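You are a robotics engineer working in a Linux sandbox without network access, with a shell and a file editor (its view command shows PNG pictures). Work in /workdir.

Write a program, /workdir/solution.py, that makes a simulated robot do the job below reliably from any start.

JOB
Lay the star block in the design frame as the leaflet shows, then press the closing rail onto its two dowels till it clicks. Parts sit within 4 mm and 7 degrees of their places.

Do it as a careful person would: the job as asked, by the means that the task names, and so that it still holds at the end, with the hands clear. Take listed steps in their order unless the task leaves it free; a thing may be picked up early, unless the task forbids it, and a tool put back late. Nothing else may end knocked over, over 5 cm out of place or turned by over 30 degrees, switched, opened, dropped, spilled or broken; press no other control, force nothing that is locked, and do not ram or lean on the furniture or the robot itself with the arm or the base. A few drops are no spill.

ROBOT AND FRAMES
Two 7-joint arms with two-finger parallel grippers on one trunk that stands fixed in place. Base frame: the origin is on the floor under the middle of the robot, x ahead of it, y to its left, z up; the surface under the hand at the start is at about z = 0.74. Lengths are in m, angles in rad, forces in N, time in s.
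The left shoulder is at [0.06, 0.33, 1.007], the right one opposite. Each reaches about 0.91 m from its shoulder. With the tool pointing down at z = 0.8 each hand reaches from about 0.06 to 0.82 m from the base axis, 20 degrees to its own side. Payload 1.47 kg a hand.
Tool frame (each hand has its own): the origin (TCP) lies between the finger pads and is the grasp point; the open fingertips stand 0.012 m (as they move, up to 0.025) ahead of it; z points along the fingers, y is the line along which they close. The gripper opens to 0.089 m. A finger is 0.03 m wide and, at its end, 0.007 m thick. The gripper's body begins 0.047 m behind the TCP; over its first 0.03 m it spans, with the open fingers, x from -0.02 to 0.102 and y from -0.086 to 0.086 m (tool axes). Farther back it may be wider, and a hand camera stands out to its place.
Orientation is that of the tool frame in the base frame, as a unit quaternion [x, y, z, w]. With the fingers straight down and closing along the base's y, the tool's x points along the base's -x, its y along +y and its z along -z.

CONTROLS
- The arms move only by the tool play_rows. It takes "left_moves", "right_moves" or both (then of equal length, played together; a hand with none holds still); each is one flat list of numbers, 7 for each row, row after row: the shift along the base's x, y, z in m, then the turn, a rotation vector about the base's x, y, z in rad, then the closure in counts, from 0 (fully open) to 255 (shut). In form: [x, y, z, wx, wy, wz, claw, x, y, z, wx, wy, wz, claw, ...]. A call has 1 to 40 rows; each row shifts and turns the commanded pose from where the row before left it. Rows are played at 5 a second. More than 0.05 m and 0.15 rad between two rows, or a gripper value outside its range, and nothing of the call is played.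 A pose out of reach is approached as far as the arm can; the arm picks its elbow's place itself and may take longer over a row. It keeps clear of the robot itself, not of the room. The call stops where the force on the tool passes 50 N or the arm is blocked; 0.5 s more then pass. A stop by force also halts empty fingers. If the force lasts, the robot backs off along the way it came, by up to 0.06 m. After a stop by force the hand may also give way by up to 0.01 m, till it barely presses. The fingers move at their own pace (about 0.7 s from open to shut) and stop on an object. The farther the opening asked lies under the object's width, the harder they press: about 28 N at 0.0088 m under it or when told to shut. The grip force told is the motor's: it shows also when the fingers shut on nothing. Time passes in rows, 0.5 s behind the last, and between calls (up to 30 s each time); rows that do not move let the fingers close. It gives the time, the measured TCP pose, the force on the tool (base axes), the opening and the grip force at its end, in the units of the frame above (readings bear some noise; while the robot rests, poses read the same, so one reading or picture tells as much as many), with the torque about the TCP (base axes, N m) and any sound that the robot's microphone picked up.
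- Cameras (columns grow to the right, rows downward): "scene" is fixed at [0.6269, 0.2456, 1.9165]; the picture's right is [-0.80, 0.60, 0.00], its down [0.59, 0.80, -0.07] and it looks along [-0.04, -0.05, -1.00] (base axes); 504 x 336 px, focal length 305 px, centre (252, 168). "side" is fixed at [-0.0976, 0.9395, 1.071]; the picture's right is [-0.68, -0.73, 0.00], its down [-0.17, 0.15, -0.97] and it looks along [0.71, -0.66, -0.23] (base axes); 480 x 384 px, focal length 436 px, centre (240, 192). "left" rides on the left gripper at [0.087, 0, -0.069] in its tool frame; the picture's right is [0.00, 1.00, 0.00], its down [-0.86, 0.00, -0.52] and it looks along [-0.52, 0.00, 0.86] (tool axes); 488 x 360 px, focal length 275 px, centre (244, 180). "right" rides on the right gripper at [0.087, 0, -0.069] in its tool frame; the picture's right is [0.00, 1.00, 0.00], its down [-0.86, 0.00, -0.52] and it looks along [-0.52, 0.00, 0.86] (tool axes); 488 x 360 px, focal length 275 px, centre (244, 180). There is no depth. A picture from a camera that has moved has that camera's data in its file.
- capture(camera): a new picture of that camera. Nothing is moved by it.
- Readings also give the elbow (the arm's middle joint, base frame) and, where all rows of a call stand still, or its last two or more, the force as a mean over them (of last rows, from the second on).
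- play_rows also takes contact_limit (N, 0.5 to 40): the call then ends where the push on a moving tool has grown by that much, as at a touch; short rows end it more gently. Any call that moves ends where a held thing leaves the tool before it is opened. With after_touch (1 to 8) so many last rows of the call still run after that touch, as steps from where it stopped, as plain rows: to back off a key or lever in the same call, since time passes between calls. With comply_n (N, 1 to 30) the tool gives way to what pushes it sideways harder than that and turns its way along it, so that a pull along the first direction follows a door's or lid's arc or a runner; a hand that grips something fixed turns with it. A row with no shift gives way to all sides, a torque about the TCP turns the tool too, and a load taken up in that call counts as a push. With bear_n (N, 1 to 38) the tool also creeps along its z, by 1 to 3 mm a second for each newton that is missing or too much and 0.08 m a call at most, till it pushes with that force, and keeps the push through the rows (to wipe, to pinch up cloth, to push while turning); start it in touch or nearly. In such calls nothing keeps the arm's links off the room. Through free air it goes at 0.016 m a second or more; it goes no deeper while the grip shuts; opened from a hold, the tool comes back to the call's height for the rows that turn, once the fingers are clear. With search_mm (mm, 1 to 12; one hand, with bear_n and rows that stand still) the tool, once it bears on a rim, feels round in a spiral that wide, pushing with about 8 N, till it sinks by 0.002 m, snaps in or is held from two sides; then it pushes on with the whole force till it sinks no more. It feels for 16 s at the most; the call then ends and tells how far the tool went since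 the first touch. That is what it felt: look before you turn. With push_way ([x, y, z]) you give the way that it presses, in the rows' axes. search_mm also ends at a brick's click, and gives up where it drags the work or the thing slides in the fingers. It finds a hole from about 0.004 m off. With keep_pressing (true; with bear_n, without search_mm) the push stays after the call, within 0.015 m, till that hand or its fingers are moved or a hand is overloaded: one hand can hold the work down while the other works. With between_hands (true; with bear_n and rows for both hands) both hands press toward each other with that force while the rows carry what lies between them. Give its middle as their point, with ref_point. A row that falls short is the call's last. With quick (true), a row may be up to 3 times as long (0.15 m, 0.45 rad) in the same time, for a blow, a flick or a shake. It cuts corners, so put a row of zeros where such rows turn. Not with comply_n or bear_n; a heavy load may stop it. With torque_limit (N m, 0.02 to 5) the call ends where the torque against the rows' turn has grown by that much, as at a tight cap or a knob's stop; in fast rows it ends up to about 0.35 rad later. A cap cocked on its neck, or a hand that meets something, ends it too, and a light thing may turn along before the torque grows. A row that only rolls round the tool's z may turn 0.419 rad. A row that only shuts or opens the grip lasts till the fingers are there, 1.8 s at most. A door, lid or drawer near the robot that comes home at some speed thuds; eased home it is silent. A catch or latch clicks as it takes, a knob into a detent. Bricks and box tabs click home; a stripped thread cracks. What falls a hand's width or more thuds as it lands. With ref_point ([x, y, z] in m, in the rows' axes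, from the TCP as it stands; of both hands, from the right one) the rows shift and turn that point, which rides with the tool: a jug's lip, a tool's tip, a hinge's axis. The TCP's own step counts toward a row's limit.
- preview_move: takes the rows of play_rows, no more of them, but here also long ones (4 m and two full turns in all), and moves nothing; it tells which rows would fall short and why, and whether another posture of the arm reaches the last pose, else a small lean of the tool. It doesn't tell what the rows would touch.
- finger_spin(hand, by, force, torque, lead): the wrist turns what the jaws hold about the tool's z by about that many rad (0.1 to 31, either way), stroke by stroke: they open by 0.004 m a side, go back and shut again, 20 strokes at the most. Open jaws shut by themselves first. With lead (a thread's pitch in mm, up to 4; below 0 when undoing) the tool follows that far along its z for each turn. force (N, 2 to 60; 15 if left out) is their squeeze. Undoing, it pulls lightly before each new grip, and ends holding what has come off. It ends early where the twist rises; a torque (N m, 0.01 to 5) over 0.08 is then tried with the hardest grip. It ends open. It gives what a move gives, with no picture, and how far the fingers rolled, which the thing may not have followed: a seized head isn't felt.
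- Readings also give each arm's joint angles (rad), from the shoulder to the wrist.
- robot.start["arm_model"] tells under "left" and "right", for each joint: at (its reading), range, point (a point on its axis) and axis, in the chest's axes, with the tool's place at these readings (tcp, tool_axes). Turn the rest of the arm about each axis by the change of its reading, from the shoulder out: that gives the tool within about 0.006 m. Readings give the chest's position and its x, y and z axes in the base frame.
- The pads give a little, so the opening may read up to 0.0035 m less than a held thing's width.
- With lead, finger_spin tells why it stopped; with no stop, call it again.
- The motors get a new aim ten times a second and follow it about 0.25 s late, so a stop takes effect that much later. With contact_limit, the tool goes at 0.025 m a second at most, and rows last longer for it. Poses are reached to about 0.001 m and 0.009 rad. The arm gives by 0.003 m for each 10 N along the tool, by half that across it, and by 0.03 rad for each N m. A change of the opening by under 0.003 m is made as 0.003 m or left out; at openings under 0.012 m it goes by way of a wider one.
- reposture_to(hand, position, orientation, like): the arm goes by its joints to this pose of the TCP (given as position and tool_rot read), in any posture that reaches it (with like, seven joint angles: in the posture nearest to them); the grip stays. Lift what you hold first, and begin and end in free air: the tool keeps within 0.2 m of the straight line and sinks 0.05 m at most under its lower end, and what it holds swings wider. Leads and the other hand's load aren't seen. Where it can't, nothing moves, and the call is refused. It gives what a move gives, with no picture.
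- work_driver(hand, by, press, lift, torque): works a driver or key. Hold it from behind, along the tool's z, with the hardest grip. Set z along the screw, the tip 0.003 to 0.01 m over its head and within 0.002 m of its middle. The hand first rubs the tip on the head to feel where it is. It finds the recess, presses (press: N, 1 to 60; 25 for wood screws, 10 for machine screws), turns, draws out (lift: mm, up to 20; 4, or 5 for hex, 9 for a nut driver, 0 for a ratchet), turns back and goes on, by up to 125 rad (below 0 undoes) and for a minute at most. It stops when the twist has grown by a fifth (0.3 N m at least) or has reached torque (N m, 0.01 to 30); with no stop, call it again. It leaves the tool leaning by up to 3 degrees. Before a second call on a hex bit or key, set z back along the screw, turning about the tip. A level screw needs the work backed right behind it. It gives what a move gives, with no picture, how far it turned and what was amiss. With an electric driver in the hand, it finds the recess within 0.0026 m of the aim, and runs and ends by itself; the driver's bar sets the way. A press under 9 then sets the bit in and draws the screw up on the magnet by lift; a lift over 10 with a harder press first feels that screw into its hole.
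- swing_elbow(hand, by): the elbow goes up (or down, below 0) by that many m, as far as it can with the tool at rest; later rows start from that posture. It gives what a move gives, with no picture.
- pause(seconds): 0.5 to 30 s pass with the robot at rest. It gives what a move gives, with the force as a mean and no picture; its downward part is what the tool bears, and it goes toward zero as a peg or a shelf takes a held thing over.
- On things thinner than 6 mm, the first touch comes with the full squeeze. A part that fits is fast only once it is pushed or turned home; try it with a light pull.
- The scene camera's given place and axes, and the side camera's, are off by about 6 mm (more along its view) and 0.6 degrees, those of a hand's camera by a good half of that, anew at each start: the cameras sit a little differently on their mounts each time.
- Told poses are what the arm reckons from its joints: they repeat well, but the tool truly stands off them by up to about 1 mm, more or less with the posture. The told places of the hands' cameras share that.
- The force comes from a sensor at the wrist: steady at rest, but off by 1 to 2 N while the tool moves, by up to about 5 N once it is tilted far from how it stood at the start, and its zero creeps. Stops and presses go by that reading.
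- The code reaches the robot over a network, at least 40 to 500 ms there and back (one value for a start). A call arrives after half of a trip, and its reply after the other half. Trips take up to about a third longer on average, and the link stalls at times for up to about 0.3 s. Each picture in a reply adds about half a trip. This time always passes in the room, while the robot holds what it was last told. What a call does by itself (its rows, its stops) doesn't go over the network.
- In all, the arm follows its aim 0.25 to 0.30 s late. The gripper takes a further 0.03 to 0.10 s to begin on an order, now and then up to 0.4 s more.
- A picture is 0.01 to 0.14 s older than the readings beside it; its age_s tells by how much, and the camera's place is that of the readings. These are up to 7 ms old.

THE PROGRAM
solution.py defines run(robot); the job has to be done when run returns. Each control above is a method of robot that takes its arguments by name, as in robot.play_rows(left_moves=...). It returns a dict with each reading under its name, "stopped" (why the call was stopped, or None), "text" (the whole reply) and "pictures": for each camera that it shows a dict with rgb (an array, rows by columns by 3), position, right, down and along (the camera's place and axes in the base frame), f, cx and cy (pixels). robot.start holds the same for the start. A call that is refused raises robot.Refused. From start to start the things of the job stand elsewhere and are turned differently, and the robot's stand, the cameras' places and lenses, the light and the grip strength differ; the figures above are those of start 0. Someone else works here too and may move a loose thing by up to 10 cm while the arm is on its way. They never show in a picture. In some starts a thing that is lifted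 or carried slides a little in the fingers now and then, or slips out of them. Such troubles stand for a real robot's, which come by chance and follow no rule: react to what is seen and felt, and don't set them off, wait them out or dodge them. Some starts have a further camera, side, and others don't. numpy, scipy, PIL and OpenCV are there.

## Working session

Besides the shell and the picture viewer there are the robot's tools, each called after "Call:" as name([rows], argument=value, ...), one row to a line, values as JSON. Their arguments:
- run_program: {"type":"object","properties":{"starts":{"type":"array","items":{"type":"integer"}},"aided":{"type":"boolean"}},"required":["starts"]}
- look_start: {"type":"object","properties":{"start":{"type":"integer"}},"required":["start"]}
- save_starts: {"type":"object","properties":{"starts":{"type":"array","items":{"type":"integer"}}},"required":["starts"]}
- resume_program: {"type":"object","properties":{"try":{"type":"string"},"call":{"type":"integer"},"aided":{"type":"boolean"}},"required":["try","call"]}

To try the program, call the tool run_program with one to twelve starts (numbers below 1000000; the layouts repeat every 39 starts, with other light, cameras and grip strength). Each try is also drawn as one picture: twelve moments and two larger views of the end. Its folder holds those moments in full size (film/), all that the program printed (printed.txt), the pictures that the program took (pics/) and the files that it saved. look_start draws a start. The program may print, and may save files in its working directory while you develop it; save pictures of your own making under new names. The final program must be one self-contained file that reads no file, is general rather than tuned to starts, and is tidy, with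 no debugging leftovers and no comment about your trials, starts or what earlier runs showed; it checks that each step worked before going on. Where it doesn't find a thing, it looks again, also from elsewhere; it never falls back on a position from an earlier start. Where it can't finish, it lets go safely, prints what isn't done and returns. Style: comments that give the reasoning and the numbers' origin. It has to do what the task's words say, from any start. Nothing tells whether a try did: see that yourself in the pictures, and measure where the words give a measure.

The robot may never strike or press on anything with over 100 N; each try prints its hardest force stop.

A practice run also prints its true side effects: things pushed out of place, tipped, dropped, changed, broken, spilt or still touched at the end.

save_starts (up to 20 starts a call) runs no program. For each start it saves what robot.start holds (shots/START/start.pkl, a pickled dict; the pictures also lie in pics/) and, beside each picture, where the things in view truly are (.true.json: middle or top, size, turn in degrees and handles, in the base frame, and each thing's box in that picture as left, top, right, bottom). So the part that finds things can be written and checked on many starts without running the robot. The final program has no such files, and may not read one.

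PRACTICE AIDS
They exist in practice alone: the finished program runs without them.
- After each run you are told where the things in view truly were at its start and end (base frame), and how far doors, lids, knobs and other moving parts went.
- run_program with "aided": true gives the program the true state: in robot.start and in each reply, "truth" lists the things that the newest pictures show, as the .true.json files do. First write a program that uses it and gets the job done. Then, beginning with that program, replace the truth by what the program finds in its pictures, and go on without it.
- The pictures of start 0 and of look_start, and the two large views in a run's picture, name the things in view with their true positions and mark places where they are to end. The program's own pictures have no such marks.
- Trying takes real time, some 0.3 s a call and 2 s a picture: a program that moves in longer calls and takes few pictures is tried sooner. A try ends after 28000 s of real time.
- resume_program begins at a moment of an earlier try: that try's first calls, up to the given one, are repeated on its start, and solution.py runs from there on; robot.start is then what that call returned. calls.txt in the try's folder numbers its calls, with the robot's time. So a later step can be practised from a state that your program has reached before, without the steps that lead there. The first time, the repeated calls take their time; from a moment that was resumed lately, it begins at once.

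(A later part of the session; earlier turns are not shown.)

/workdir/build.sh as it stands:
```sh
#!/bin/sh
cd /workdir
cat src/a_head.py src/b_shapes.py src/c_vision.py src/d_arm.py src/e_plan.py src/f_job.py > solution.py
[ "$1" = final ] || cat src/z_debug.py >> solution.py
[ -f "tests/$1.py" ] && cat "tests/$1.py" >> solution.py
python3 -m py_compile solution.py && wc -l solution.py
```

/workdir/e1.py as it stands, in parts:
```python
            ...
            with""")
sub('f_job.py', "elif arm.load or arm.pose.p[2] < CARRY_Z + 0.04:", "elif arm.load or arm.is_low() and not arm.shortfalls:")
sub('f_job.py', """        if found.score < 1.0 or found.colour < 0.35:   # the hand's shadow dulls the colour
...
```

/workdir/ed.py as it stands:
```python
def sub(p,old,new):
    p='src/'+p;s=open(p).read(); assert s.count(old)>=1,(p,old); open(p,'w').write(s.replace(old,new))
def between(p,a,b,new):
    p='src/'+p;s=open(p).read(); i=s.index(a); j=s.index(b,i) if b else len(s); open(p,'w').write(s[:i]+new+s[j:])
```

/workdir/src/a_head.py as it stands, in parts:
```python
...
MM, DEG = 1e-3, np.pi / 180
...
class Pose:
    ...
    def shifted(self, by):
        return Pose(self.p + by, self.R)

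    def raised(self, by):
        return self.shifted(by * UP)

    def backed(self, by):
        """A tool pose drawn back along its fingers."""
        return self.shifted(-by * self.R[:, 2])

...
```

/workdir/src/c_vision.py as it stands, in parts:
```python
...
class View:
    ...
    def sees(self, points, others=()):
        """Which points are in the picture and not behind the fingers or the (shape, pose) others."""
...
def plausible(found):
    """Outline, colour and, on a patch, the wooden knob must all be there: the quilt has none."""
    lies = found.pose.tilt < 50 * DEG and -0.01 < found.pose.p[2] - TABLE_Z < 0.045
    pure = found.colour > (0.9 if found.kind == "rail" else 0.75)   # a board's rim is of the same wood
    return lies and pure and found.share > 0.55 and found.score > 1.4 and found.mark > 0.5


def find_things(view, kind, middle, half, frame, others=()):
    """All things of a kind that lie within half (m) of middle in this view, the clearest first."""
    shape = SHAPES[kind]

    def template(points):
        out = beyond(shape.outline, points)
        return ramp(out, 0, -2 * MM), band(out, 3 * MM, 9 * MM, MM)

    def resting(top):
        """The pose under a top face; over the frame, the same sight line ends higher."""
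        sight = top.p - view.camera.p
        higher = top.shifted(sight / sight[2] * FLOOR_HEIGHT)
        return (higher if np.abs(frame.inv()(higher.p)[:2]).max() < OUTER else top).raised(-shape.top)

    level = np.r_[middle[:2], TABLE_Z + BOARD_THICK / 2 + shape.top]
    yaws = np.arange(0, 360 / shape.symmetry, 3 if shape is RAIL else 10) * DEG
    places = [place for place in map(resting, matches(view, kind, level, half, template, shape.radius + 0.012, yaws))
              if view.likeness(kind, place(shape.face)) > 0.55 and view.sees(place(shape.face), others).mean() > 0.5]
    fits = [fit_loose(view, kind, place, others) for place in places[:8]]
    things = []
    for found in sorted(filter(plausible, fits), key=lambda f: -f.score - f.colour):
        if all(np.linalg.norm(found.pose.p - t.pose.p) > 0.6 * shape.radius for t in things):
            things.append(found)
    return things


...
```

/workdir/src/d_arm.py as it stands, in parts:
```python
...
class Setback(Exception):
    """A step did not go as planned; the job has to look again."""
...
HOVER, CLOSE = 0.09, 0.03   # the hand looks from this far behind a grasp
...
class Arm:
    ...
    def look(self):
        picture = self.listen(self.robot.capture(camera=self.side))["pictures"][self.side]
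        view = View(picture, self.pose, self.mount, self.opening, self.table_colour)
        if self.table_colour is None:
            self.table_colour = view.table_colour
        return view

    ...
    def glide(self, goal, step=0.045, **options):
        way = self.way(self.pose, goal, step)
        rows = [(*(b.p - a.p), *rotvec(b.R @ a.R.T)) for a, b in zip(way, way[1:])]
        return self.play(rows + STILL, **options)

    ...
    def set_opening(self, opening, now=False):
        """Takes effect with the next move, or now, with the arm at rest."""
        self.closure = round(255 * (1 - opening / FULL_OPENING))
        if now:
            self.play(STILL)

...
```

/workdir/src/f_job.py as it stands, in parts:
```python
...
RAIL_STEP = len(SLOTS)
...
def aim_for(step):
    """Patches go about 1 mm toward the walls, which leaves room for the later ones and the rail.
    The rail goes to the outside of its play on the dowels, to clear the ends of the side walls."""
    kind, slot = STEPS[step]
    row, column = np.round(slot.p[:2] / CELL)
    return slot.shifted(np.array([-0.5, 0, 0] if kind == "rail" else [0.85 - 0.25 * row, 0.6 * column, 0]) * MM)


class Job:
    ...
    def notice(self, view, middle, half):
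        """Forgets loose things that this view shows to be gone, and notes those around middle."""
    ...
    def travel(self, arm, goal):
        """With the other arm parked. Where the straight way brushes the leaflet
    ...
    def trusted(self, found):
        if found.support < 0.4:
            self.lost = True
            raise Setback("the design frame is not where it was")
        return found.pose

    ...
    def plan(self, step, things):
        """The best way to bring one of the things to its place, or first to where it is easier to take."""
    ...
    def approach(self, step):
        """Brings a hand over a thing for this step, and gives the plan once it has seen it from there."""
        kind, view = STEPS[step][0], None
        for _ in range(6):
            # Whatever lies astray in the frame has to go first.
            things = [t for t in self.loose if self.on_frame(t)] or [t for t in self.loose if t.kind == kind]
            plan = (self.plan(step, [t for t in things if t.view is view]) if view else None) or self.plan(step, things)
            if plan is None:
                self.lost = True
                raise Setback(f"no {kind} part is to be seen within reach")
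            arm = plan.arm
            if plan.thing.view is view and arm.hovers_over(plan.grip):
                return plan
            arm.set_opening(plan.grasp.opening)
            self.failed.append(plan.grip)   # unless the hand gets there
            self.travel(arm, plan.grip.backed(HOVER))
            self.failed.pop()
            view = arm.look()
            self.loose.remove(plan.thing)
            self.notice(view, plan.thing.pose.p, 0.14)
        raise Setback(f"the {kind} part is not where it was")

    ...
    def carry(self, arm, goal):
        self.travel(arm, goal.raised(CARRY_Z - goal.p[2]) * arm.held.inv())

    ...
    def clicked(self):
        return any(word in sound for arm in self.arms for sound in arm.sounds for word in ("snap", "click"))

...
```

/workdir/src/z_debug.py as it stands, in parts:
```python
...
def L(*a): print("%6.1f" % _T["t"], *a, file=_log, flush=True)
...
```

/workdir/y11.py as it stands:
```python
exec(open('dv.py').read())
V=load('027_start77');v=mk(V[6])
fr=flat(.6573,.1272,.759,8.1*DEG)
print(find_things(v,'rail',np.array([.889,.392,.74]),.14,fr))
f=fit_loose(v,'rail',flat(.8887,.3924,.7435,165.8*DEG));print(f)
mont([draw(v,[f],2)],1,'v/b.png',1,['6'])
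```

```bash
cd /workdir && grep -H TRIAL runs/026*/log.txt | sed 's/runs.026_//; s/.log.txt//; s/  */ /g' | cut -c1-150
```

```text
start1: 123.7 TRIAL off [ 1.1 -0.3] yaw -0.1 true [-0.3 -1.8] z [13.7 13.5 13. 8.4 6.2 6. 5.9 5.9 6. 5.9 5.8] drag [ 0. -2.] [ 0. -1.8]
start1: 130.2 TRIAL off [-0.1 0.9] yaw -0.4 true [-0.3 2. ] z [4.7] drag [-1. 0.] [-0.9 -0.3]
start1: 146.3 TRIAL off [-1.5 -0.1] yaw -0.2 true [-2.3 -0.9] z [12.5 12.5 12.5 11.7 11.8 8.3 2.5] drag [-4. -1.] [-6. -3.6]
start1: 172.2 TRIAL off [-0.1 -2.9] yaw -0.1 true [-2.2 -6.9] z [13.4 13.4 13.5 13.3 13.3 13. 13.1 13.3 12.8 12.6 12.7] drag [0. 0.] [-0. 0.1]
start1: 187.3 TRIAL off [ 1.9 -0.8] yaw -0.4 true [ 0.7 -1.8] z [11.9 11.9 11.9 7.1 4.4] drag [ 1. -4.] [ 0.3 -3.7]
start1: 203.3 TRIAL off [-1.2 -0. ] yaw 0.2 true [-2.3 -2. ] z [12.4 12.4 12.3 11.5 11.6 8. 4.8] drag [-4. -2.] [-3.8 -1.5]
start1: 222.9 TRIAL off [0.9 0.3] yaw 0.0 true [ 0.7 -1. ] z [12.2 12.1 10.8 10.9 11.2 11.2 10.7 8.6 3.6] drag [ 1. -3.] [ 1. -2.8]
start1: 245.2 TRIAL off [-0.6 -2.1] yaw 0.1 true [-0.4 -2.1] z [14.6 14.6 14.5 14.6 14.3 14.3 14. 14.1 13.9 13.7 13.7] drag [0. 0.] [-0.1 -0.5]
start1: 264.6 TRIAL off [ 2.1 -0. ] yaw 0.2 true [ 1.7 -0.2] z [13.4 13.3 13.1 9.7 9.4 9.3 7.6 6.9 2.9] drag [ 2. -3.] [ 2.7 -3.1]
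start1: 287.0 TRIAL off [ 2. -0.2] yaw -0.1 true [ 1.6 -0.4] z [14.2 14.2 14.2 13.8 13.8 13.5 13.5 13.7 13.4 13.1 13.2] drag [0. 0.] [0.2 0.1]
start1: 304.8 TRIAL off [0.5 0.6] yaw -0.0 true [0.7 0.7] z [11.8 11.7 9.9 8.9 9.4 9.4 5.4 3.2] drag [-2. -3.] [-1.8 -3. ]
start1: 311.5 TRIAL off [-1.2 0.5] yaw 0.3 true [-1.4 -0.3] z [3.5] drag [0. 0.] [-0.9 0.2]
start12: 106.3 TRIAL off [0.5 1.7] yaw -0.1 true [-0.4 1.6] z [3.1] drag [0. 1.] [0.3 0.8]
start12: 131.2 TRIAL off [ 0.1 -1.3] yaw -0.1 true [-0.5 -0.4] z [13.6 13.6 13.6 13.5 13.5 13.4 13.3 13.4 13.3 13.3 13.3] drag [0. 0.] [0.3 0.2]
start12: 139.6 TRIAL off [-1.1 1. ] yaw -0.4 true [-2.4 1.7] z [14.6 11.1 4.9] drag [-5. -1.] [-4.3 -1.4]
start12: 146.3 TRIAL off [-0.4 1.1] yaw 0.2 true [0.6 1.5] z [3.3] drag [0. 0.] [0.1 0.8]
start12: 152.9 TRIAL off [-1. -0.1] yaw 0.0 true [-0.4 -0.3] z [3.9] drag [-1. 0.] [-0.8 0. ]
start12: 175.1 TRIAL off [-0.3 -1.3] yaw -0.1 true [-0.4 -1.3] z [14.6 14.7 14.8 14.7 14.4 14.3 14. 14.2 13.9 13.9 13.9] drag [0. 0.] [-0.2 0.5]
start12: 198.9 TRIAL off [ 0.7 -0.9] yaw 0.1 true [ 1.6 -1.4] z [14.2 14.3 14.3 14.2 14.4 14.3 14.2 14.3 14.5 14.2 14.2] drag [0. 0.] [0.4 0.6]
start12: 205.3 TRIAL off [-0.6 1.2] yaw -0.3 true [-0.3 0.7] z [4.] drag [-1. 1.] [-1.4 0.5]
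start12: 228.1 TRIAL off [1.7 0.2] yaw -0.3 true [ 1.6 -0.4] z [14.3 14.2 13.9 13.8 13.8 13.8 8.6 5.9 5.8 5.8 5.8] drag [ 0. -1.] [ 0. -1.1]
start12: 243.3 TRIAL off [-0.2 -1.3] yaw -0.1 true [-0.4 -2.3] z [14.4 13.4 13.3 12.7 13.5 13.4 3.7] drag [-3. -2.] [-2.4 -1.7]
start12: 251.9 TRIAL off [1.2 1.2] yaw -0.0 true [1.7 1.6] z [14.5 13.6 4.9] drag [-1. -1.] [-1.4 -0.9]
start12: 274.2 TRIAL off [ 1.9 -0.6] yaw 0.1 true [ 1.6 -0.4] z [14.1 14.2 14.1 14.1 14.2 13.8 13.7 13.7 13.7 13.5 13.5] drag [0. 0.] [0.4 0. ]
start2: 110.8 TRIAL off [ 0.2 -0.3] yaw -0.0 true [-0.3 0. ] z [4.4] drag [0. 0.] [-0.1 0.2]
start2: 125.0 TRIAL off [-2.4 1. ] yaw 0.4 true [-2.3 2. ] z [13. 12.5 12.5 12.5 6.2 0.9] drag [1. 1.] [-0.2 -0.5]
start2: 144.1 TRIAL off [-0.1 -0.2] yaw -0.5 true [-1.3 0. ] z [11.2 10.7 10.7 9.9 10. 6.1 0. ] drag [-3. 1.] [-0.2 4.9]
start2: 152.3 TRIAL off [-1.6 -0.2] yaw 0.1 true [-1.3 1.1] z [3.7] drag [-2. 1.] [-2.2 -0.2]
start2: 159.4 TRIAL off [-0.7 0.5] yaw 0.4 true [-0.3 1.1] z [2.1] drag [0. 1.] [0.2 0.7]
start2: 182.4 TRIAL off [-3. -0.8] yaw 0.2 true [-2.3 0.1] z [13.2 13.2 13.2 12.8 13. 12.9 12.4 12.4 12.2 11.9 8. ] drag [-1. 0.] [-1.1 0.4]
start2: 199.7 TRIAL off [0.4 3.2] yaw -0.0 true [-0.4 3.1] z [13. 12.8 12.8 12.7 7.6 1.7] drag [3. 2.] [1.6 0.4]
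start2: 219.0 TRIAL off [-1.2 -0.9] yaw 0.3 true [-3.3 1.1] z [11.1 11. 10.7 10.9 10.4 9.7 2.6] drag [-4. 1.] [-4.1 0.8]
start2: 242.5 TRIAL off [-1.8 0.8] yaw -0.2 true [-3.3 -0.9] z [9.9 9.9 9.6 9.4 9.7 9.7 9.3 9.2 9.3 8.8 8.7] drag [0. 0.] [-0.2 -0.3]
start2: 260.3 TRIAL off [-1.9 1.3] yaw 0.0 true [-3.3 0.1] z [11. 10.8 10.8 10.6 8.8 7.1 2.8] drag [-4. 1.] [-1.3 4.8]
start2: 283.1 TRIAL off [-0.3 0. ] yaw -0.1 true [0.6 1.3] z [15.2 12.2 11. 11. 10. 10.1 9.4 9.5 9.7 9.5 9.5] drag [1. 1.] [0.6 0.5]
start2: 305.5 TRIAL off [ 1.5 -0.2] yaw 0.0 true [1.6 1.4] z [14. 13.7 13.2 13. 13.2 13.2 12.7 12.9 12.8 12.6 12.5] drag [0. 0.] [-0.3 -0.4]
start3: 117.8 TRIAL off [-1.4 0.9] yaw -0.1 true [-1.4 0.3] z [0.7] drag [-2. 0.] [-1.9 0.9]
start3: 143.8 TRIAL off [1.2 0.7] yaw 0.2 true [0.6 1.3] z [11. 8.7 7.8 7.2 5.8 5.7 5.6 5.6 6.1 5.9 5.9] drag [1. 1.] [0.8 0.5]
start3: 171.2 TRIAL off [0.3 2.7] yaw 0.5 true [-0.4 2.3] z [13. 12.5 12.4 12.3 11.7 11.8 11.2 7.6 6.4 6.4 6.4] drag [0. 1.] [-1.3 -1.5]
start3: 200.3 TRIAL off [-2.5 1.3] yaw 0.2 true [-3.5 0.3] z [12.9 13. 13. 13.1 11.5 11.1 10.9 10.9 10.9 11. 10.9] drag [-1. 1.] [-1.2 0.7]
start3: 218.2 TRIAL off [ 0.4 -0.5] yaw 0.4 true [-0.5 0.4] z [11.9 8.9 8. 7. 6.6 6.8 4.9] drag [-2. 2.] [-3.2 -0.5]
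start3: 246.6 TRIAL off [ 1.5 -0.2] yaw 0.3 true [-1.4 -0.6] z [9.8 9.7 9.6 9.5 9.8 9.5 7.7 7.5 5.5 4.9] drag [1. 0.] [0.8 0.9]
start3: 272.5 TRIAL off [0.1 1.4] yaw 0.2 true [-3.4 -2.6] z [9.9 9.7 9.5 9.5 9.7 9.4 9.4 9.1 9.2 9.4 9.4] drag [0. 0.] [ 0.1 -0.1]
start3: 290.5 TRIAL off [-0.1 1.5] yaw -0.1 true [-0.7 1.6] z [13.3 13.4 13.3 13.3 8.1 2.2] drag [3. 3.] [ 0.1 -0.4]
start3: 316.9 TRIAL off [-0.6 1.2] yaw -0.3 true [-3.5 -1.6] z [10.6 10.4 10.5 10.3 10.2 10.2 10. 9.9 10. 6.1 -1. ] drag [-3. 1.] [-0.9 3.9]
start3: 337.1 TRIAL off [-0.1 -1.2] yaw 0.2 true [-1.5 -0.5] z [12.2 9.2 9.1 7.4 7.3 7.3 6.5 2.5] drag [-3. 0.] [-1.9 0.4]
start3: 349.5 TRIAL off [0.6 1.2] yaw -0.1 true [1.3 1.7] z [12.2 12.1 6.5 2.4] drag [1. 6.] [0.7 6.1]
start3: 374.9 TRIAL off [0.1 2. ] yaw -0.1 true [0.1 1.8] z [12.5 12.9 12.8 12.8 12.9 12.7 12.7 12.8 12.6 12.6 12.5] drag [0. 0.] [0.1 0.3]
start7: 130.0 TRIAL off [ 0.6 -0.6] yaw 0.4 true [-0.6 -1.3] z [8.7 8.7 8.2 6.9 7.1 7.1 5.8 6. 6.1 5.8 5.8] drag [0. 0.] [0.2 0.1]
start7: 137.1 TRIAL off [-1. -0.4] yaw 0.1 true [-1.6 -1.4] z [10.6 3.6] drag [-1. -1.] [-1.2 0.3]
start7: 159.8 TRIAL off [3.4 0.8] yaw 0.2 true [3.2 1.1] z [13.2 12.8 12.8 12.7 12.7 12.4 12.4 12.1 12.2 12.1 12.1] drag [0. 0.] [-0. -0.5]
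start7: 186.0 TRIAL off [1.3 2.1] yaw -0.6 true [1. 2.9] z [12.1 12. 12. 12. 12.1 12.1 11.7 11.7 8.4 6.7 5.9] drag [1. 3.] [-0.6 0.6]
start7: 212.6 TRIAL off [-1.2 -0. ] yaw 0.1 true [-3.7 -0.5] z [10.7 10.7 10.5 10.4 10.8 10.2 9.6 8.5 7.3 5.8 5.7] drag [-2. 0.] [-1.9 -0.3]
start7: 229.7 TRIAL off [-3. 0.4] yaw 0.2 true [-1.9 2.6] z [14.1 13.7 13.7 13.7 10.1 2.5] drag [1. 2.] [-0.4 0.9]
start7: 242.0 TRIAL off [ 1.2 -2.7] yaw -0.1 true [ 0.3 -2. ] z [11. 10.6 6.6 0.2] drag [0. 2.] [0.3 1.5]
start7: 256.6 TRIAL off [-0.9 1.1] yaw 0.1 true [-3. 0.6] z [11.3 11. 10.8 10.7 8.1 1.4] drag [1. 1.] [1.5 2.3]
start7: 268.3 TRIAL off [ 0.7 -1. ] yaw -0.9 true [ 0.1 -0. ] z [10.8 7.8 3.1] drag [-3. 0.] [-4. -0.4]
start7: 278.3 TRIAL off [ 0.3 -0.3] yaw 0.2 true [-1.1 -0. ] z [1.6] drag [-1. 0.] [-0.7 -0.2]
start7: 288.7 TRIAL off [-0.9 1.5] yaw -0.0 true [-1.3 2. ] z [11. 5.2 1. ] drag [-4. 2.] [-3.2 3. ]
start7: 311.3 TRIAL off [ 2.1 -1. ] yaw 0.0 true [1.9 0.4] z [13.8 13.4 13.3 13.4 13.5 13.4 13.3 13.3 13.3 13.4 13.3] drag [0. 0.] [-1.1 -1.1]
start9: 133.2 TRIAL off [1.2 0.1] yaw 0.2 true [0.6 0.5] z [10.2 9.7 9. 8.2 8.6 7.8 5.4 2.3] drag [-1. -1.] [-0.9 -0.6]
start9: 157.5 TRIAL off [-0.1 -1.4] yaw -0.3 true [0.6 0.5] z [11.3 10.3 10.2 10.2 10.2 10.2 6.4 2.5] drag [-2. -1.] [-0.7 1.2]
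start9: 181.8 TRIAL off [-0.4 -1.1] yaw 0.1 true [0.6 1.5] z [13. 12.9 11.4 11.4 11.6 11.7 6.7 4. ] drag [-1. 0.] [-0.7 0.6]
start9: 209.9 TRIAL off [-0.4 -1.1] yaw -0.2 true [-0.4 0.6] z [12.5 12.6 11.1 10.1 9.4 9.7 8.6 8.7 8.9 8.8 8.7] drag [0. 1.] [0. 0.7]
start9: 234.0 TRIAL off [1.1 1.7] yaw -0.0 true [0.7 2.5] z [14. 13.6 13.3 13.1 13.5 13.4 12.8 10.1 2.1] drag [3. 1.] [2.7 1.1]
start9: 246.5 TRIAL off [ 0.8 -0.3] yaw 0.1 true [ 0.6 -1.3] z [12.2 12.3 10.1 2.2] drag [0. 3.] [0.9 3.2]
start9: 272.5 TRIAL off [ 1.1 -1.7] yaw 0.3 true [ 0.6 -0.3] z [13.5 13.1 13.1 12.5 13.1 12.6 12. 11.7 11.9 11.4 11.4] drag [0. 0.] [-0.2 -0.1]
start9: 289.1 TRIAL off [-2.6 0.6] yaw -0.1 true [-2.3 1.8] z [13. 13. 13.1 12.9 9.8 2. ] drag [1. 3.] [-1.6 -1. ]
start9: 320.1 TRIAL off [-0.1 -0.9] yaw 0.1 true [-2.5 -3.2] z [10. 9.8 9.8 9.7 9.7 9.7 9.6 9.7 9.8 9.4 9.2] drag [0. 0.] [0.4 0.1]
start9: 351.7 TRIAL off [ 1.7 -0.6] yaw 0.2 true [ 0.5 -3.3] z [10.5 10.2 9.9 9.6 10. 9.9 9.6 9.6 9.6 9.7 9.6] drag [0. 0.] [-0.2 -0. ]
start9: 381.0 TRIAL off [-1.2 0.6] yaw 0.2 true [-3.4 -1.2] z [10.5 10.2 10.1 9.9 10.2 10. 9.8 9.7 9.6 9.2 9.2] drag [0. 0.] [0. 0.1]
start9: 390.3 TRIAL off [1.2 2.1] yaw -0.4 true [-1.4 -0.3] z [9.5 2.1] drag [0. 0.] [-0.1 -0. ]
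```

```bash
cd /workdir && cp -r src src_bak29 && python3 - <<'E'
from ed import *
sub('f_job.py','''            self.failed.append(plan.grip)   # unless the hand gets there
            self.travel(arm, plan.grip.backed(HOVER))
            self.failed.pop()
            view = arm.look()
            self.loose.remove(plan.thing)
            self.notice(view, plan.thing.pose.p, 0.14)
''','''            self.failed.append(plan.grip)   # unless the hand gets there and sees the thing
            self.travel(arm, plan.grip.backed(HOVER))
            view = arm.look()
            self.loose.remove(plan.thing)
            self.notice(view, plan.thing.pose.p, 0.14)
            if any(t.view is view and t.kind == plan.thing.kind for t in self.loose):
                self.failed.pop()
''')
sub('f_job.py','''        if found.support < 0.4:
            self.lost = True
            raise Setback("the design frame is not where it was")
        return found.pose''','''        """From close by, bevels and shadows may blur over half of the frame's edges; 3 mm off, few are met."""
        if found.support < 0.3:
            self.lost = True
            raise Setback("the design frame is not where it was")
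        return found.pose''')
sub('f_job.py','[-0.5, 0, 0] if kind == "rail"','[-1, 0, 0] if kind == "rail"')
sub('c_vision.py','found.share > 0.55 and found.score','found.share > 0.45 and found.score')
sub('c_vision.py','view.sees(place(shape.face), others).mean() > 0.5]','view.sees(place(shape.face), others).mean() > 0.45]')
E
python3 y11.py; cat y8.py
```

```text
[rail [889.4 391.7 742. ] y166.0 t0.6 sup 0.88 out 0.95 col 0.97 mark 1.00 share 0.54 n 38]
rail [889.4 391.7 741.8] y166.0 t0.5 sup 0.88 out 0.95 col 0.97 mark 1.00 share 0.54 n 38
# detection regression on recorded views. argv: threshold soft
exec(open('dv.py').read())
if len(sys.argv)>1:
    th,soft=map(float,sys.argv[1:3]);COLOURS['rail']=lambda w,g,b: band(w,th,.55,soft)*band(g,-.03,.12,.015)
from collections import Counter
C=Counter();marks=[]
for f in sorted(glob.glob('runs/01[5-7]*')+glob.glob('runs/025*')):
    run=f[5:];V=load(run);out=[]
    F=next((flat(*tpose(t)[1].p[:2],FLOOR_Z,tpose(t)[1].yaw+np.pi/2) for cc in V for t in cc['truth'] if tpose(t)[0]=='frame'))
    for i,c in enumerate(V[:110]):
        if c['load'] or not c['truth']: continue
        T=[(*tpose(t),t) for t in c['truth']]
        near=[k for k,P,t in T if k=='rail' and np.linalg.norm(P.p[:2]-c['tool'][0][:2])<.15 and P.p[2]<.76]
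        if i>=5 and not near: continue
        v=mk(c)
        for kind in (KINDS if i<5 else ['rail']):
            fs=find_things(v,kind,v.camera.p,.4 if i<5 else .25,F,[(FRAME,F.raised(-MM))])
            tr=[P for k,P,t in T if k==kind]
            for g in fs:
                if not any(np.linalg.norm(g.pose.p[:2]-P.p[:2])<.03 for P in tr): C[kind,'FP']+=1;out.append('%d:FP%s'%(i,kind))
                elif kind!='rail': marks.append(g.mark)
            for P in tr:
                Q=flat(*P.p[:2],P.p[2]-(.008 if kind=='rail' else .0113),P.yaw)
                if v.sees(Q(SHAPES[kind].face)).mean()>.75 and np.abs(P.p-v.camera.p)[:2].max()<(.36 if i<5 else .2):
                    hit=any(np.linalg.norm(g.pose.p[:2]-P.p[:2])<.03 for g in fs);C[kind,'hit' if hit else 'miss']+=1
                    if not hit and kind=='rail': out.append('%d:miss'%i)
    if out: print(run,*out,flush=True)
print(sorted(C.items()),np.percentile(marks,[1,5,25]))
```

```bash
cd /workdir && (nohup python3 y8.py > /tmp/y8.out 2>&1 &) ; cat > tests/fault.py <<'E'

# deliberate mishaps, to exercise the recovery code
_did = set()
def _once(key):
    new = key not in _did; _did.add(key); return new
_set_in, _close, _slide = Job.set_in, Job.close_rail, Job.slide
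def _faulty_set_in(j, arm, step, goal):
    rng = np.random.default_rng(int(abs(j.frame.p[0]) * 1e5) + step)
    if step in (6, 11) and _once(step):
        j.carry(arm, goal.shifted(j.frame.R @ np.r_[rng.uniform(0.02, 0.09), rng.uniform(-0.05, 0.05), 0]))
        L("FAULT drop over the frame"); arm.set_opening(0.03, now=True); arm.set_opening(0, now=True)
        raise Setback("injected drop")
    _set_in(j, arm, step, goal)
def _faulty_slide(j, arm, goal):
    if len(j.laid) == 8 and _once("lean"):
        L("FAULT lean"); arm.glide(arm.pose.raised(9 * MM)); arm.glide(arm.pose.shifted(j.frame.R @ [0.011, 0, 0])); return
    _slide(j, arm, goal)
def _faulty_close(j):
    if not j.clicked() and _once("press"):
        L("FAULT no press"); del j.laid[RAIL_STEP]; raise Setback("the rail has not clicked")
    _close(j)
Job.set_in, Job.close_rail, Job.slide = _faulty_set_in, _faulty_close, _faulty_slide
E
./build.sh fault
```

```text
1684 solution.py
```

Call:
run_program(starts=[41,43,46,49,60,62], aided=true)

```text
start 41: the program ran to its end; ended at 2074 s after 726 calls; force stops 0; side effects: none; picture: runs/030_start41/film.png
truly, at the start (base frame, m): design frame middle [0.607, 0.019, 0.755], turned -90.0 degrees; yellow square patch middle [0.563, 0.306, 0.759], turned -89.0 degrees; blue square patch middle [0.429, 0.365, 0.758], turned -126.0 degrees; red triangle patch middle [0.489, -0.173, 0.759], turned -90.0 degrees; white triangle patch middle [0.416, -0.321, 0.757], turned -102.0 degrees; blue square patch middle [0.587, 0.424, 0.759], turned -40.0 degrees; red triangle patch middle [0.569, -0.262, 0.759], turned 1.0 degrees; white triangle patch middle [0.378, -0.421, 0.752], turned 172.0 degrees; blue square patch middle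 [0.408, 0.462, 0.751], turned 171.0 degrees; red triangle patch middle [0.566, -0.342, 0.759], turned -94.0 degrees; white triangle patch middle [0.574, -0.176, 0.759], turned 176.0 degrees; blue square patch middle [0.61, 0.215, 0.759], turned 116.0 degrees; red triangle patch middle [0.786, -0.288, 0.752], turned 111.0 degrees; white triangle patch middle [0.684, -0.173, 0.759], turned 128.0 degrees; closing rail middle [0.724, 0.306, 0.748], turned -90.0 degrees; star block triangle parts board middle [0.57, -0.26, 0.744], turned -92.0 degrees
truly, at the end (base frame, m): design frame middle [0.607, 0.019, 0.755], turned -90.0 degrees; yellow square patch middle [0.608, 0.019, 0.77], turned -90.0 degrees; blue square patch middle [0.544, -0.045, 0.771], turned -180.0 degrees; red triangle patch middle [0.607, -0.044, 0.771], turned -90.0 degrees; white triangle patch middle [0.607, 0.085, 0.771], turned -90.0 degrees; blue square patch middle [0.671, -0.045, 0.77], turned -89.0 degrees; red triangle patch middle [0.609, 0.081, 0.771], turned 90.0 degrees; white triangle patch middle [0.378, -0.421, 0.752], turned 172.0 degrees; blue square patch middle [0.545, 0.083, 0.771], turned -180.0 degrees; red triangle patch middle [0.67, 0.018, 0.77], turned 1.0 degrees; white triangle patch middle [0.61, -0.047, 0.771], turned 90.0 degrees; blue square patch middle [0.671, 0.083, 0.771], turned 90.0 degrees; red triangle patch middle [0.629, -0.013, 0.786], turned 160.0 degrees; white triangle patch middle [0.673, 0.02, 0.771], turned -180.0 degrees; closing rail middle [0.724, 0.306, 0.748], turned -90.0 degrees; doll quilt middle [0.591, -0.532, 0.759], its own corners [[0.567, -0.574, 0.741], [0.502, -0.521, 0.741], [0.723, -0.532, 0.741], [0.675, -0.647, 0.741]],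 26% lying open
Looking again: injected drop.
Looking again: the yellow part does not lie in its place.
Looking again: injected drop.
Looking again: no red part is to be seen within reach.
Looking again: no red part is to be seen within reach.
Looking again: no red part is to be seen within reach.
Looking again: no red part is to be seen within reach.
Looking again: no red part is to be seen within reach.
Looking again: no red part is to be seen within reach.
Looking again: no red part is to be seen within reach.
Looking again: no red part is to be seen within reach.
Looking again: no red part is to be seen within reach.
Looking again: no red part is to be seen within reach.
Looking again: no red part is to be seen within reach.
Looking again: no red part is to be seen within reach.
Looking again: no red part is to be seen within reach.
Looking again: no red part is to be seen within reach.
Looking again: no red part is to be seen within reach.
Looking again: no red part is to be seen within reach.
Looking again: no red part is to be seen within reach.
Looking again: no red part is to be seen within reach.
Looking again: no red part is to be seen within reach.
Looking again: no red part is to be seen within reach.
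Looking again: no red part is to be seen within reach.
Looking again: no red part is to be seen within reach.
Looking again: no red part is to be seen within reach.
Looking again: no red part is to be seen within reach.
Looking again: no red part is to be seen within reach.
Looking again: no red part is to be seen within reach.
Looking again: no red part is to be seen within reach.
Not done: red part (step 12 of 14) not laid; white part (step 13 of 14) not laid; rail part (step 14 of 14) not laid; rail not clicked home.
t 2074.0 views 275

start 43: the program ran to its end; ended at 852 s after 441 calls; force stops 0; side effects: none; picture: runs/030_start43/film.png
truly, at the start (base frame, m): design frame middle [0.577, 0.152, 0.755], turned -90.0 degrees; yellow square patch middle [0.595, 0.444, 0.759], turned -86.0 degrees; blue square patch middle [0.403, 0.548, 0.751], turned -171.0 degrees; red triangle patch middle [0.353, 0.172, 0.752], turned -54.0 degrees; white triangle patch middle [0.295, -0.094, 0.752], turned -117.0 degrees; blue square patch middle [0.345, 0.418, 0.751], turned 52.0 degrees; red triangle patch middle [0.585, -0.116, 0.759], turned 3.0 degrees; white triangle patch middle [0.384, -0.207, 0.752], turned 94.0 degrees; blue square patch middle [0.475, 0.647, 0.751], turned 39.0 degrees; red triangle patch middle [0.621, -0.24, 0.761], turned 62.0 degrees; white triangle patch middle [0.587, -0.03, 0.759], turned 178.0 degrees; blue square patch middle [0.62, 0.66, 0.751], turned -70.0 degrees; red triangle patch middle [0.806, -0.164, 0.752], turned 21.0 degrees; white triangle patch middle [0.668, -0.03, 0.759], turned -87.0 degrees; closing rail middle [0.697, 0.424, 0.756], turned -94.0 degrees; star block triangle parts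 board middle [0.586, -0.115, 0.744], turned -90.0 degrees
truly, at the end (base frame, m): design frame middle [0.575, 0.152, 0.755], turned -90.0 degrees; yellow square patch middle [0.576, 0.153, 0.77], turned -89.0 degrees; blue square patch middle [0.513, 0.216, 0.77], turned 90.0 degrees; red triangle patch middle [0.575, 0.089, 0.771], turned -90.0 degrees; white triangle patch middle [0.577, 0.087, 0.771], turned 90.0 degrees; blue square patch middle [0.513, 0.088, 0.771], turned 0.0 degrees; red triangle patch middle [0.637, 0.152, 0.771], turned 1.0 degrees; white triangle patch middle [0.641, 0.154, 0.771], turned 180.0 degrees; blue square patch middle [0.639, 0.216, 0.77], turned 0.0 degrees; red triangle patch middle [0.578, 0.215, 0.771], turned 90.0 degrees; white triangle patch middle [0.575, 0.217, 0.771], turned -90.0 degrees; blue square patch middle [0.639, 0.088, 0.77], turned -90.0 degrees; red triangle patch middle [0.514, 0.153, 0.771], turned 180.0 degrees; white triangle patch middle [0.513, 0.151, 0.771], turned -1.0 degrees; closing rail middle [0.47, 0.152, 0.767], turned 90.0 degrees; star block square parts board middle [0.595, 0.444, 0.744], turned -89.0 degrees
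Looking again: injected drop.
Looking again: the part is not where it should be in the fingers.
Looking again: the yellow part does not lie in its place.
Looking again: the right hand fell short of its aim.
Looking again: the rail has not clicked.
Done: the star block is laid and the rail has clicked home.
t 851.8 views 147

start 46: the program ran to its end; ended at 979 s after 547 calls; force stops 0; side effects: none; picture: runs/030_start46/film.png
truly, at the start (base frame, m): design frame middle [0.585, 0.016, 0.755], turned -95.0 degrees; yellow square patch middle [0.556, 0.321, 0.759], turned -77.0 degrees; blue square patch middle [0.475, 0.248, 0.759], turned -106.0 degrees; red triangle patch middle [0.414, -0.246, 0.752], turned -58.0 degrees; white triangle patch middle [0.526, -0.273, 0.759], turned -96.0 degrees; blue square patch middle [0.384, -0.054, 0.751], turned -13.0 degrees; red triangle patch middle [0.608, -0.28, 0.759], turned 0.0 degrees; white triangle patch middle [0.454, -0.423, 0.757], turned -99.0 degrees; blue square patch middle [0.429, 0.414, 0.759], turned -18.0 degrees; red triangle patch middle [0.605, -0.36, 0.759], turned -95.0 degrees; white triangle patch middle [0.615, -0.194, 0.759], turned 175.0 degrees; blue square patch middle [0.569, 0.24, 0.759], turned -82.0 degrees; red triangle patch middle [0.709, -0.377, 0.759], turned -158.0 degrees; white triangle patch middle [0.7, -0.2, 0.759], turned 145.0 degrees; closing rail middle [0.642, 0.375, 0.756], turned 81.0 degrees; doll quilt middle [0.591, -0.532, 0.759], its own corners [[0.567, -0.574, 0.741], [0.502, -0.521, 0.741], [0.723, -0.532, 0.741], [0.675, -0.647, 0.741]], 26% lying open
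truly, at the end (base frame, m): design frame middle [0.584, 0.014, 0.755], turned -95.0 degrees; yellow square patch middle [0.585, 0.015, 0.77], turned -95.0 degrees; blue square patch middle [0.527, 0.083, 0.771], turned -94.0 degrees; red triangle patch middle [0.579, -0.049, 0.771], turned -94.0 degrees; white triangle patch middle [0.521, 0.017, 0.771], turned -5.0 degrees; blue square patch middle [0.643, -0.055, 0.77], turned -5.0 degrees; red triangle patch middle [0.592, 0.077, 0.771], turned 85.0 degrees; white triangle patch middle [0.582, -0.051, 0.771], turned 85.0 degrees; blue square patch middle [0.517, -0.044, 0.771], turned -94.0 degrees; red triangle patch middle [0.647, 0.008, 0.771], turned -5.0 degrees; white triangle patch middle [0.59, 0.079, 0.771], turned -95.0 degrees; blue square patch middle [0.653, 0.073, 0.77], turned -95.0 degrees; red triangle patch middle [0.524, 0.018, 0.771], turned 175.0 degrees; white triangle patch middle [0.65, 0.011, 0.771], turned 176.0 degrees; closing rail middle [0.479, 0.023, 0.767], turned -95.0 degrees; doll quilt middle [0.591, -0.532, 0.759], its own corners [[0.567, -0.574, 0.741], [0.502, -0.521, 0.741], [0.723, -0.532, 0.741], [0.675, -0.647, 0.741]], 26% lying open
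Looking again: injected drop.
Looking again: the right hand fell short of its aim.
Looking again: the yellow part does not lie in its place.
Looking again: injected drop.
Looking again: no yellow part is to be seen within reach.
Looking again: the rail has not clicked.
Done: the star block is laid and the rail has clicked home.
t 978.7 views 178

start 49: the program ran to its end; ended at 938 s after 460 calls; force stops 0; side effects: none; picture: runs/030_start49/film.png
truly, at the start (base frame, m): design frame middle [0.535, 0.073, 0.755], turned -88.0 degrees; yellow square patch middle [0.586, 0.355, 0.759], turned -87.0 degrees; blue square patch middle [0.516, 0.504, 0.757], turned 68.0 degrees; red triangle patch middle [0.494, -0.152, 0.759], turned -83.0 degrees; white triangle patch middle [0.332, -0.123, 0.752], turned 16.0 degrees; blue square patch middle [0.27, 0.239, 0.751], turned 36.0 degrees; red triangle patch middle [0.585, -0.23, 0.759], turned 8.0 degrees; white triangle patch middle [0.512, -0.32, 0.759], turned 97.0 degrees; blue square patch middle [0.633, 0.545, 0.751], turned 15.0 degrees; red triangle patch middle [0.592, -0.31, 0.759], turned -87.0 degrees; white triangle patch middle [0.579, -0.144, 0.759], turned -177.0 degrees; blue square patch middle [0.586, 0.272, 0.759], turned -92.0 degrees; red triangle patch middle [0.702, -0.271, 0.759], turned 116.0 degrees; white triangle patch middle [0.659, -0.137, 0.759], turned -82.0 degrees; closing rail middle [0.676, 0.355, 0.756], turned -90.0 degrees; star block triangle parts board middle [0.586, -0.228, 0.744], turned -85.0 degrees
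truly, at the end (base frame, m): design frame middle [0.534, 0.073, 0.755], turned -88.0 degrees; yellow square patch middle [0.536, 0.073, 0.77], turned -89.0 degrees; blue square patch middle [0.6, 0.012, 0.77], turned 2.0 degrees; red triangle patch middle [0.535, 0.01, 0.771], turned -88.0 degrees; white triangle patch middle [0.532, 0.139, 0.771], turned -88.0 degrees; blue square patch middle [0.474, 0.007, 0.77], turned 1.0 degrees; red triangle patch middle [0.474, 0.072, 0.771], turned -179.0 degrees; white triangle patch middle [0.471, 0.07, 0.771], turned 2.0 degrees; blue square patch middle [0.471, 0.135, 0.771], turned 1.0 degrees; red triangle patch middle [0.597, 0.074, 0.771], turned 2.0 degrees; white triangle patch middle [0.6, 0.077, 0.771], turned -178.0 degrees; blue square patch middle [0.596, 0.139, 0.77], turned -88.0 degrees; red triangle patch middle [0.534, 0.135, 0.771], turned 92.0 degrees; white triangle patch middle [0.538, 0.008, 0.771], turned 93.0 degrees; closing rail middle [0.428, 0.07, 0.767], turned 92.0 degrees; doll quilt middle [0.591, -0.482, 0.759], its own corners [[0.567, -0.524, 0.741], [0.502, -0.471, 0.741], [0.723, -0.482, 0.741], [0.675, -0.597, 0.741]], 26% lying open
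Looking again: injected drop.
Looking again: the yellow part does not lie in its place.
Looking again: no blue part is to be seen within reach.
Looking again: injected drop.
Looking again: no yellow part is to be seen within reach.
Looking again: no yellow part is to be seen within reach.
Looking again: the rail has not clicked.
Done: the star block is laid and the rail has clicked home.
t 937.8 views 157

start 60: the program ran to its end; ended at 1142 s after 580 calls; force stops 0; side effects: none; picture: runs/030_start60/film.png
truly, at the start (base frame, m): design frame middle [0.571, 0.077, 0.755], turned -87.0 degrees; yellow square patch middle [0.575, 0.385, 0.759], turned -76.0 degrees; blue square patch middle [0.443, 0.413, 0.759], turned -170.0 degrees; red triangle patch middle [0.409, -0.124, 0.757], turned -122.0 degrees; white triangle patch middle [0.483, -0.228, 0.759], turned -92.0 degrees; blue square patch middle [0.466, 0.315, 0.759], turned 6.0 degrees; red triangle patch middle [0.566, -0.23, 0.759], turned 4.0 degrees; white triangle patch middle [0.471, -0.355, 0.759], turned -66.0 degrees; blue square patch middle [0.581, 0.497, 0.759], turned -128.0 degrees; red triangle patch middle [0.6, -0.357, 0.76], turned 72.0 degrees; white triangle patch middle [0.567, -0.144, 0.759], turned 179.0 degrees; blue square patch middle [0.575, 0.288, 0.759], turned -20.0 degrees; red triangle patch middle [0.725, -0.275, 0.752], turned -62.0 degrees; white triangle patch middle [0.689, -0.163, 0.762], turned 131.0 degrees; closing rail middle [0.697, 0.415, 0.756], turned 91.0 degrees; star block triangle parts board middle [0.567, -0.229, 0.744], turned -89.0 degrees
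truly, at the end (base frame, m): design frame middle [0.571, 0.077, 0.755], turned -87.0 degrees; yellow square patch middle [0.572, 0.078, 0.771], turned -88.0 degrees; blue square patch middle [0.505, 0.138, 0.771], turned -177.0 degrees; red triangle patch middle [0.573, 0.013, 0.771], turned -87.0 degrees; white triangle patch middle [0.567, 0.142, 0.771], turned -88.0 degrees; blue square patch middle [0.631, 0.145, 0.77], turned 3.0 degrees; red triangle patch middle [0.634, 0.079, 0.771], turned 3.0 degrees; white triangle patch middle [0.508, 0.072, 0.771], turned 3.0 degrees; blue square patch middle [0.638, 0.016, 0.771], turned -177.0 degrees; red triangle patch middle [0.569, 0.139, 0.771], turned 93.0 degrees; white triangle patch middle [0.636, 0.084, 0.771], turned -177.0 degrees; blue square patch middle [0.512, 0.01, 0.77], turned -87.0 degrees; red triangle patch middle [0.51, 0.075, 0.771], turned -178.0 degrees; white triangle patch middle [0.576, 0.011, 0.771], turned 93.0 degrees; closing rail middle [0.465, 0.071, 0.767], turned -87.0 degrees; doll quilt middle [0.591, -0.482, 0.759], its own corners [[0.567, -0.524, 0.741], [0.502, -0.471, 0.741], [0.723, -0.482, 0.741], [0.675, -0.597, 0.741]], 26% lying open
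Looking again: injected drop.
Looking again: the left hand fell short of its aim.
Looking again: the yellow part does not lie in its place.
Looking again: the right hand fell short of its aim.
Looking again: injected drop.
Looking again: no yellow part is to be seen within reach.
Looking again: no yellow part is to be seen within reach.
Looking again: the rail has not clicked.
Done: the star block is laid and the rail has clicked home.
t 1141.5 views 189

start 62: the program ran to its end; ended at 2081 s after 826 calls; force stops 0; side effects: none; picture: runs/030_start62/film.png
truly, at the start (base frame, m): design frame middle [0.605, 0.018, 0.755], turned -98.0 degrees; yellow square patch middle [0.586, 0.305, 0.759], turned -87.0 degrees; blue square patch middle [0.342, 0.284, 0.751], turned 0.0 degrees; red triangle patch middle [0.35, 0.027, 0.752], turned -68.0 degrees; white triangle patch middle [0.449, -0.213, 0.761], turned -36.0 degrees; blue square patch middle [0.359, 0.435, 0.751], turned 177.0 degrees; red triangle patch middle [0.572, -0.279, 0.759], turned 0.0 degrees; white triangle patch middle [0.488, -0.358, 0.759], turned 89.0 degrees; blue square patch middle [0.589, 0.425, 0.759], turned 86.0 degrees; red triangle patch middle [0.636, -0.415, 0.759], turned 6.0 degrees; white triangle patch middle [0.579, -0.193, 0.759], turned 175.0 degrees; blue square patch middle [0.433, 0.214, 0.757], turned -126.0 degrees; red triangle patch middle [0.813, -0.301, 0.752], turned -60.0 degrees; white triangle patch middle [0.659, -0.197, 0.759], turned -90.0 degrees; closing rail middle [0.768, 0.358, 0.748], turned 117.0 degrees; star block triangle parts board middle [0.573, -0.277, 0.744], turned -93.0 degrees
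truly, at the end (base frame, m): design frame middle [0.605, 0.018, 0.755], turned -98.0 degrees; yellow square patch middle [0.606, 0.018, 0.77], turned -97.0 degrees; blue square patch middle [0.552, 0.089, 0.771], turned -8.0 degrees; red triangle patch middle [0.667, 0.007, 0.771], turned -8.0 degrees; white triangle patch middle [0.614, 0.084, 0.771], turned -98.0 degrees; blue square patch middle [0.535, -0.037, 0.771], turned 82.0 degrees; red triangle patch middle [0.596, -0.045, 0.77], turned -99.0 degrees; white triangle patch middle [0.599, -0.047, 0.771], turned 81.0 degrees; blue square patch middle [0.677, 0.073, 0.771], turned 82.0 degrees; red triangle patch middle [0.616, 0.08, 0.771], turned 82.0 degrees; white triangle patch middle [0.67, 0.011, 0.771], turned 172.0 degrees; blue square patch middle [0.66, -0.054, 0.77], turned 171.0 degrees; red triangle patch middle [0.563, -0.015, 0.786], turned 176.0 degrees; white triangle patch middle [0.659, -0.197, 0.759], turned -90.0 degrees; closing rail middle [0.768, 0.358, 0.748], turned 117.0 degrees; doll quilt middle [0.591, -0.532, 0.759], its own corners [[0.567, -0.574, 0.741], [0.502, -0.521, 0.741], [0.723, -0.532, 0.741], [0.675, -0.647, 0.741]], 26% lying open
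Looking again: injected drop.
Looking again: the yellow part does not lie in its place.
Looking again: the red part does not go into its place.
Looking again: stopped in row 12 (left hand): the held thing left the tool; the commanded pose is now the measured one.
Looking again: injected drop.
Looking again: no red part is to be seen within reach.
Looking again: no red part is to be seen within reach.
Looking again: no red part is to be seen within reach.
Looking again: no red part is to be seen within reach.
Looking again: no red part is to be seen within reach.
Looking again: no red part is to be seen within reach.
Looking again: no red part is to be seen within reach.
Looking again: no red part is to be seen within reach.
Looking again: no red part is to be seen within reach.
Looking again: no red part is to be seen within reach.
Looking again: no red part is to be seen within reach.
Looking again: no red part is to be seen within reach.
Looking again: no red part is to be seen within reach.
Looking again: no red part is to be seen within reach.
Looking again: no red part is to be seen within reach.
Looking again: no red part is to be seen within reach.
Looking again: the right hand fell short of its aim.
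Looking again: no red part is to be seen within reach.
Looking again: no red part is to be seen within reach.
Looking again: no red part is to be seen within reach.
Looking again: no red part is to be seen within reach.
Looking again: no red part is to be seen within reach.
Looking again: no red part is to be seen within reach.
Looking again: no red part is to be seen within reach.
Looking again: no red part is to be seen within reach.
Not done: red part (step 8 of 14) not laid; red part (step 12 of 14) not laid; white part (step 13 of 14) not laid; rail part (step 14 of 14) not laid; rail not clicked home.
t 2081.1 views 301
```

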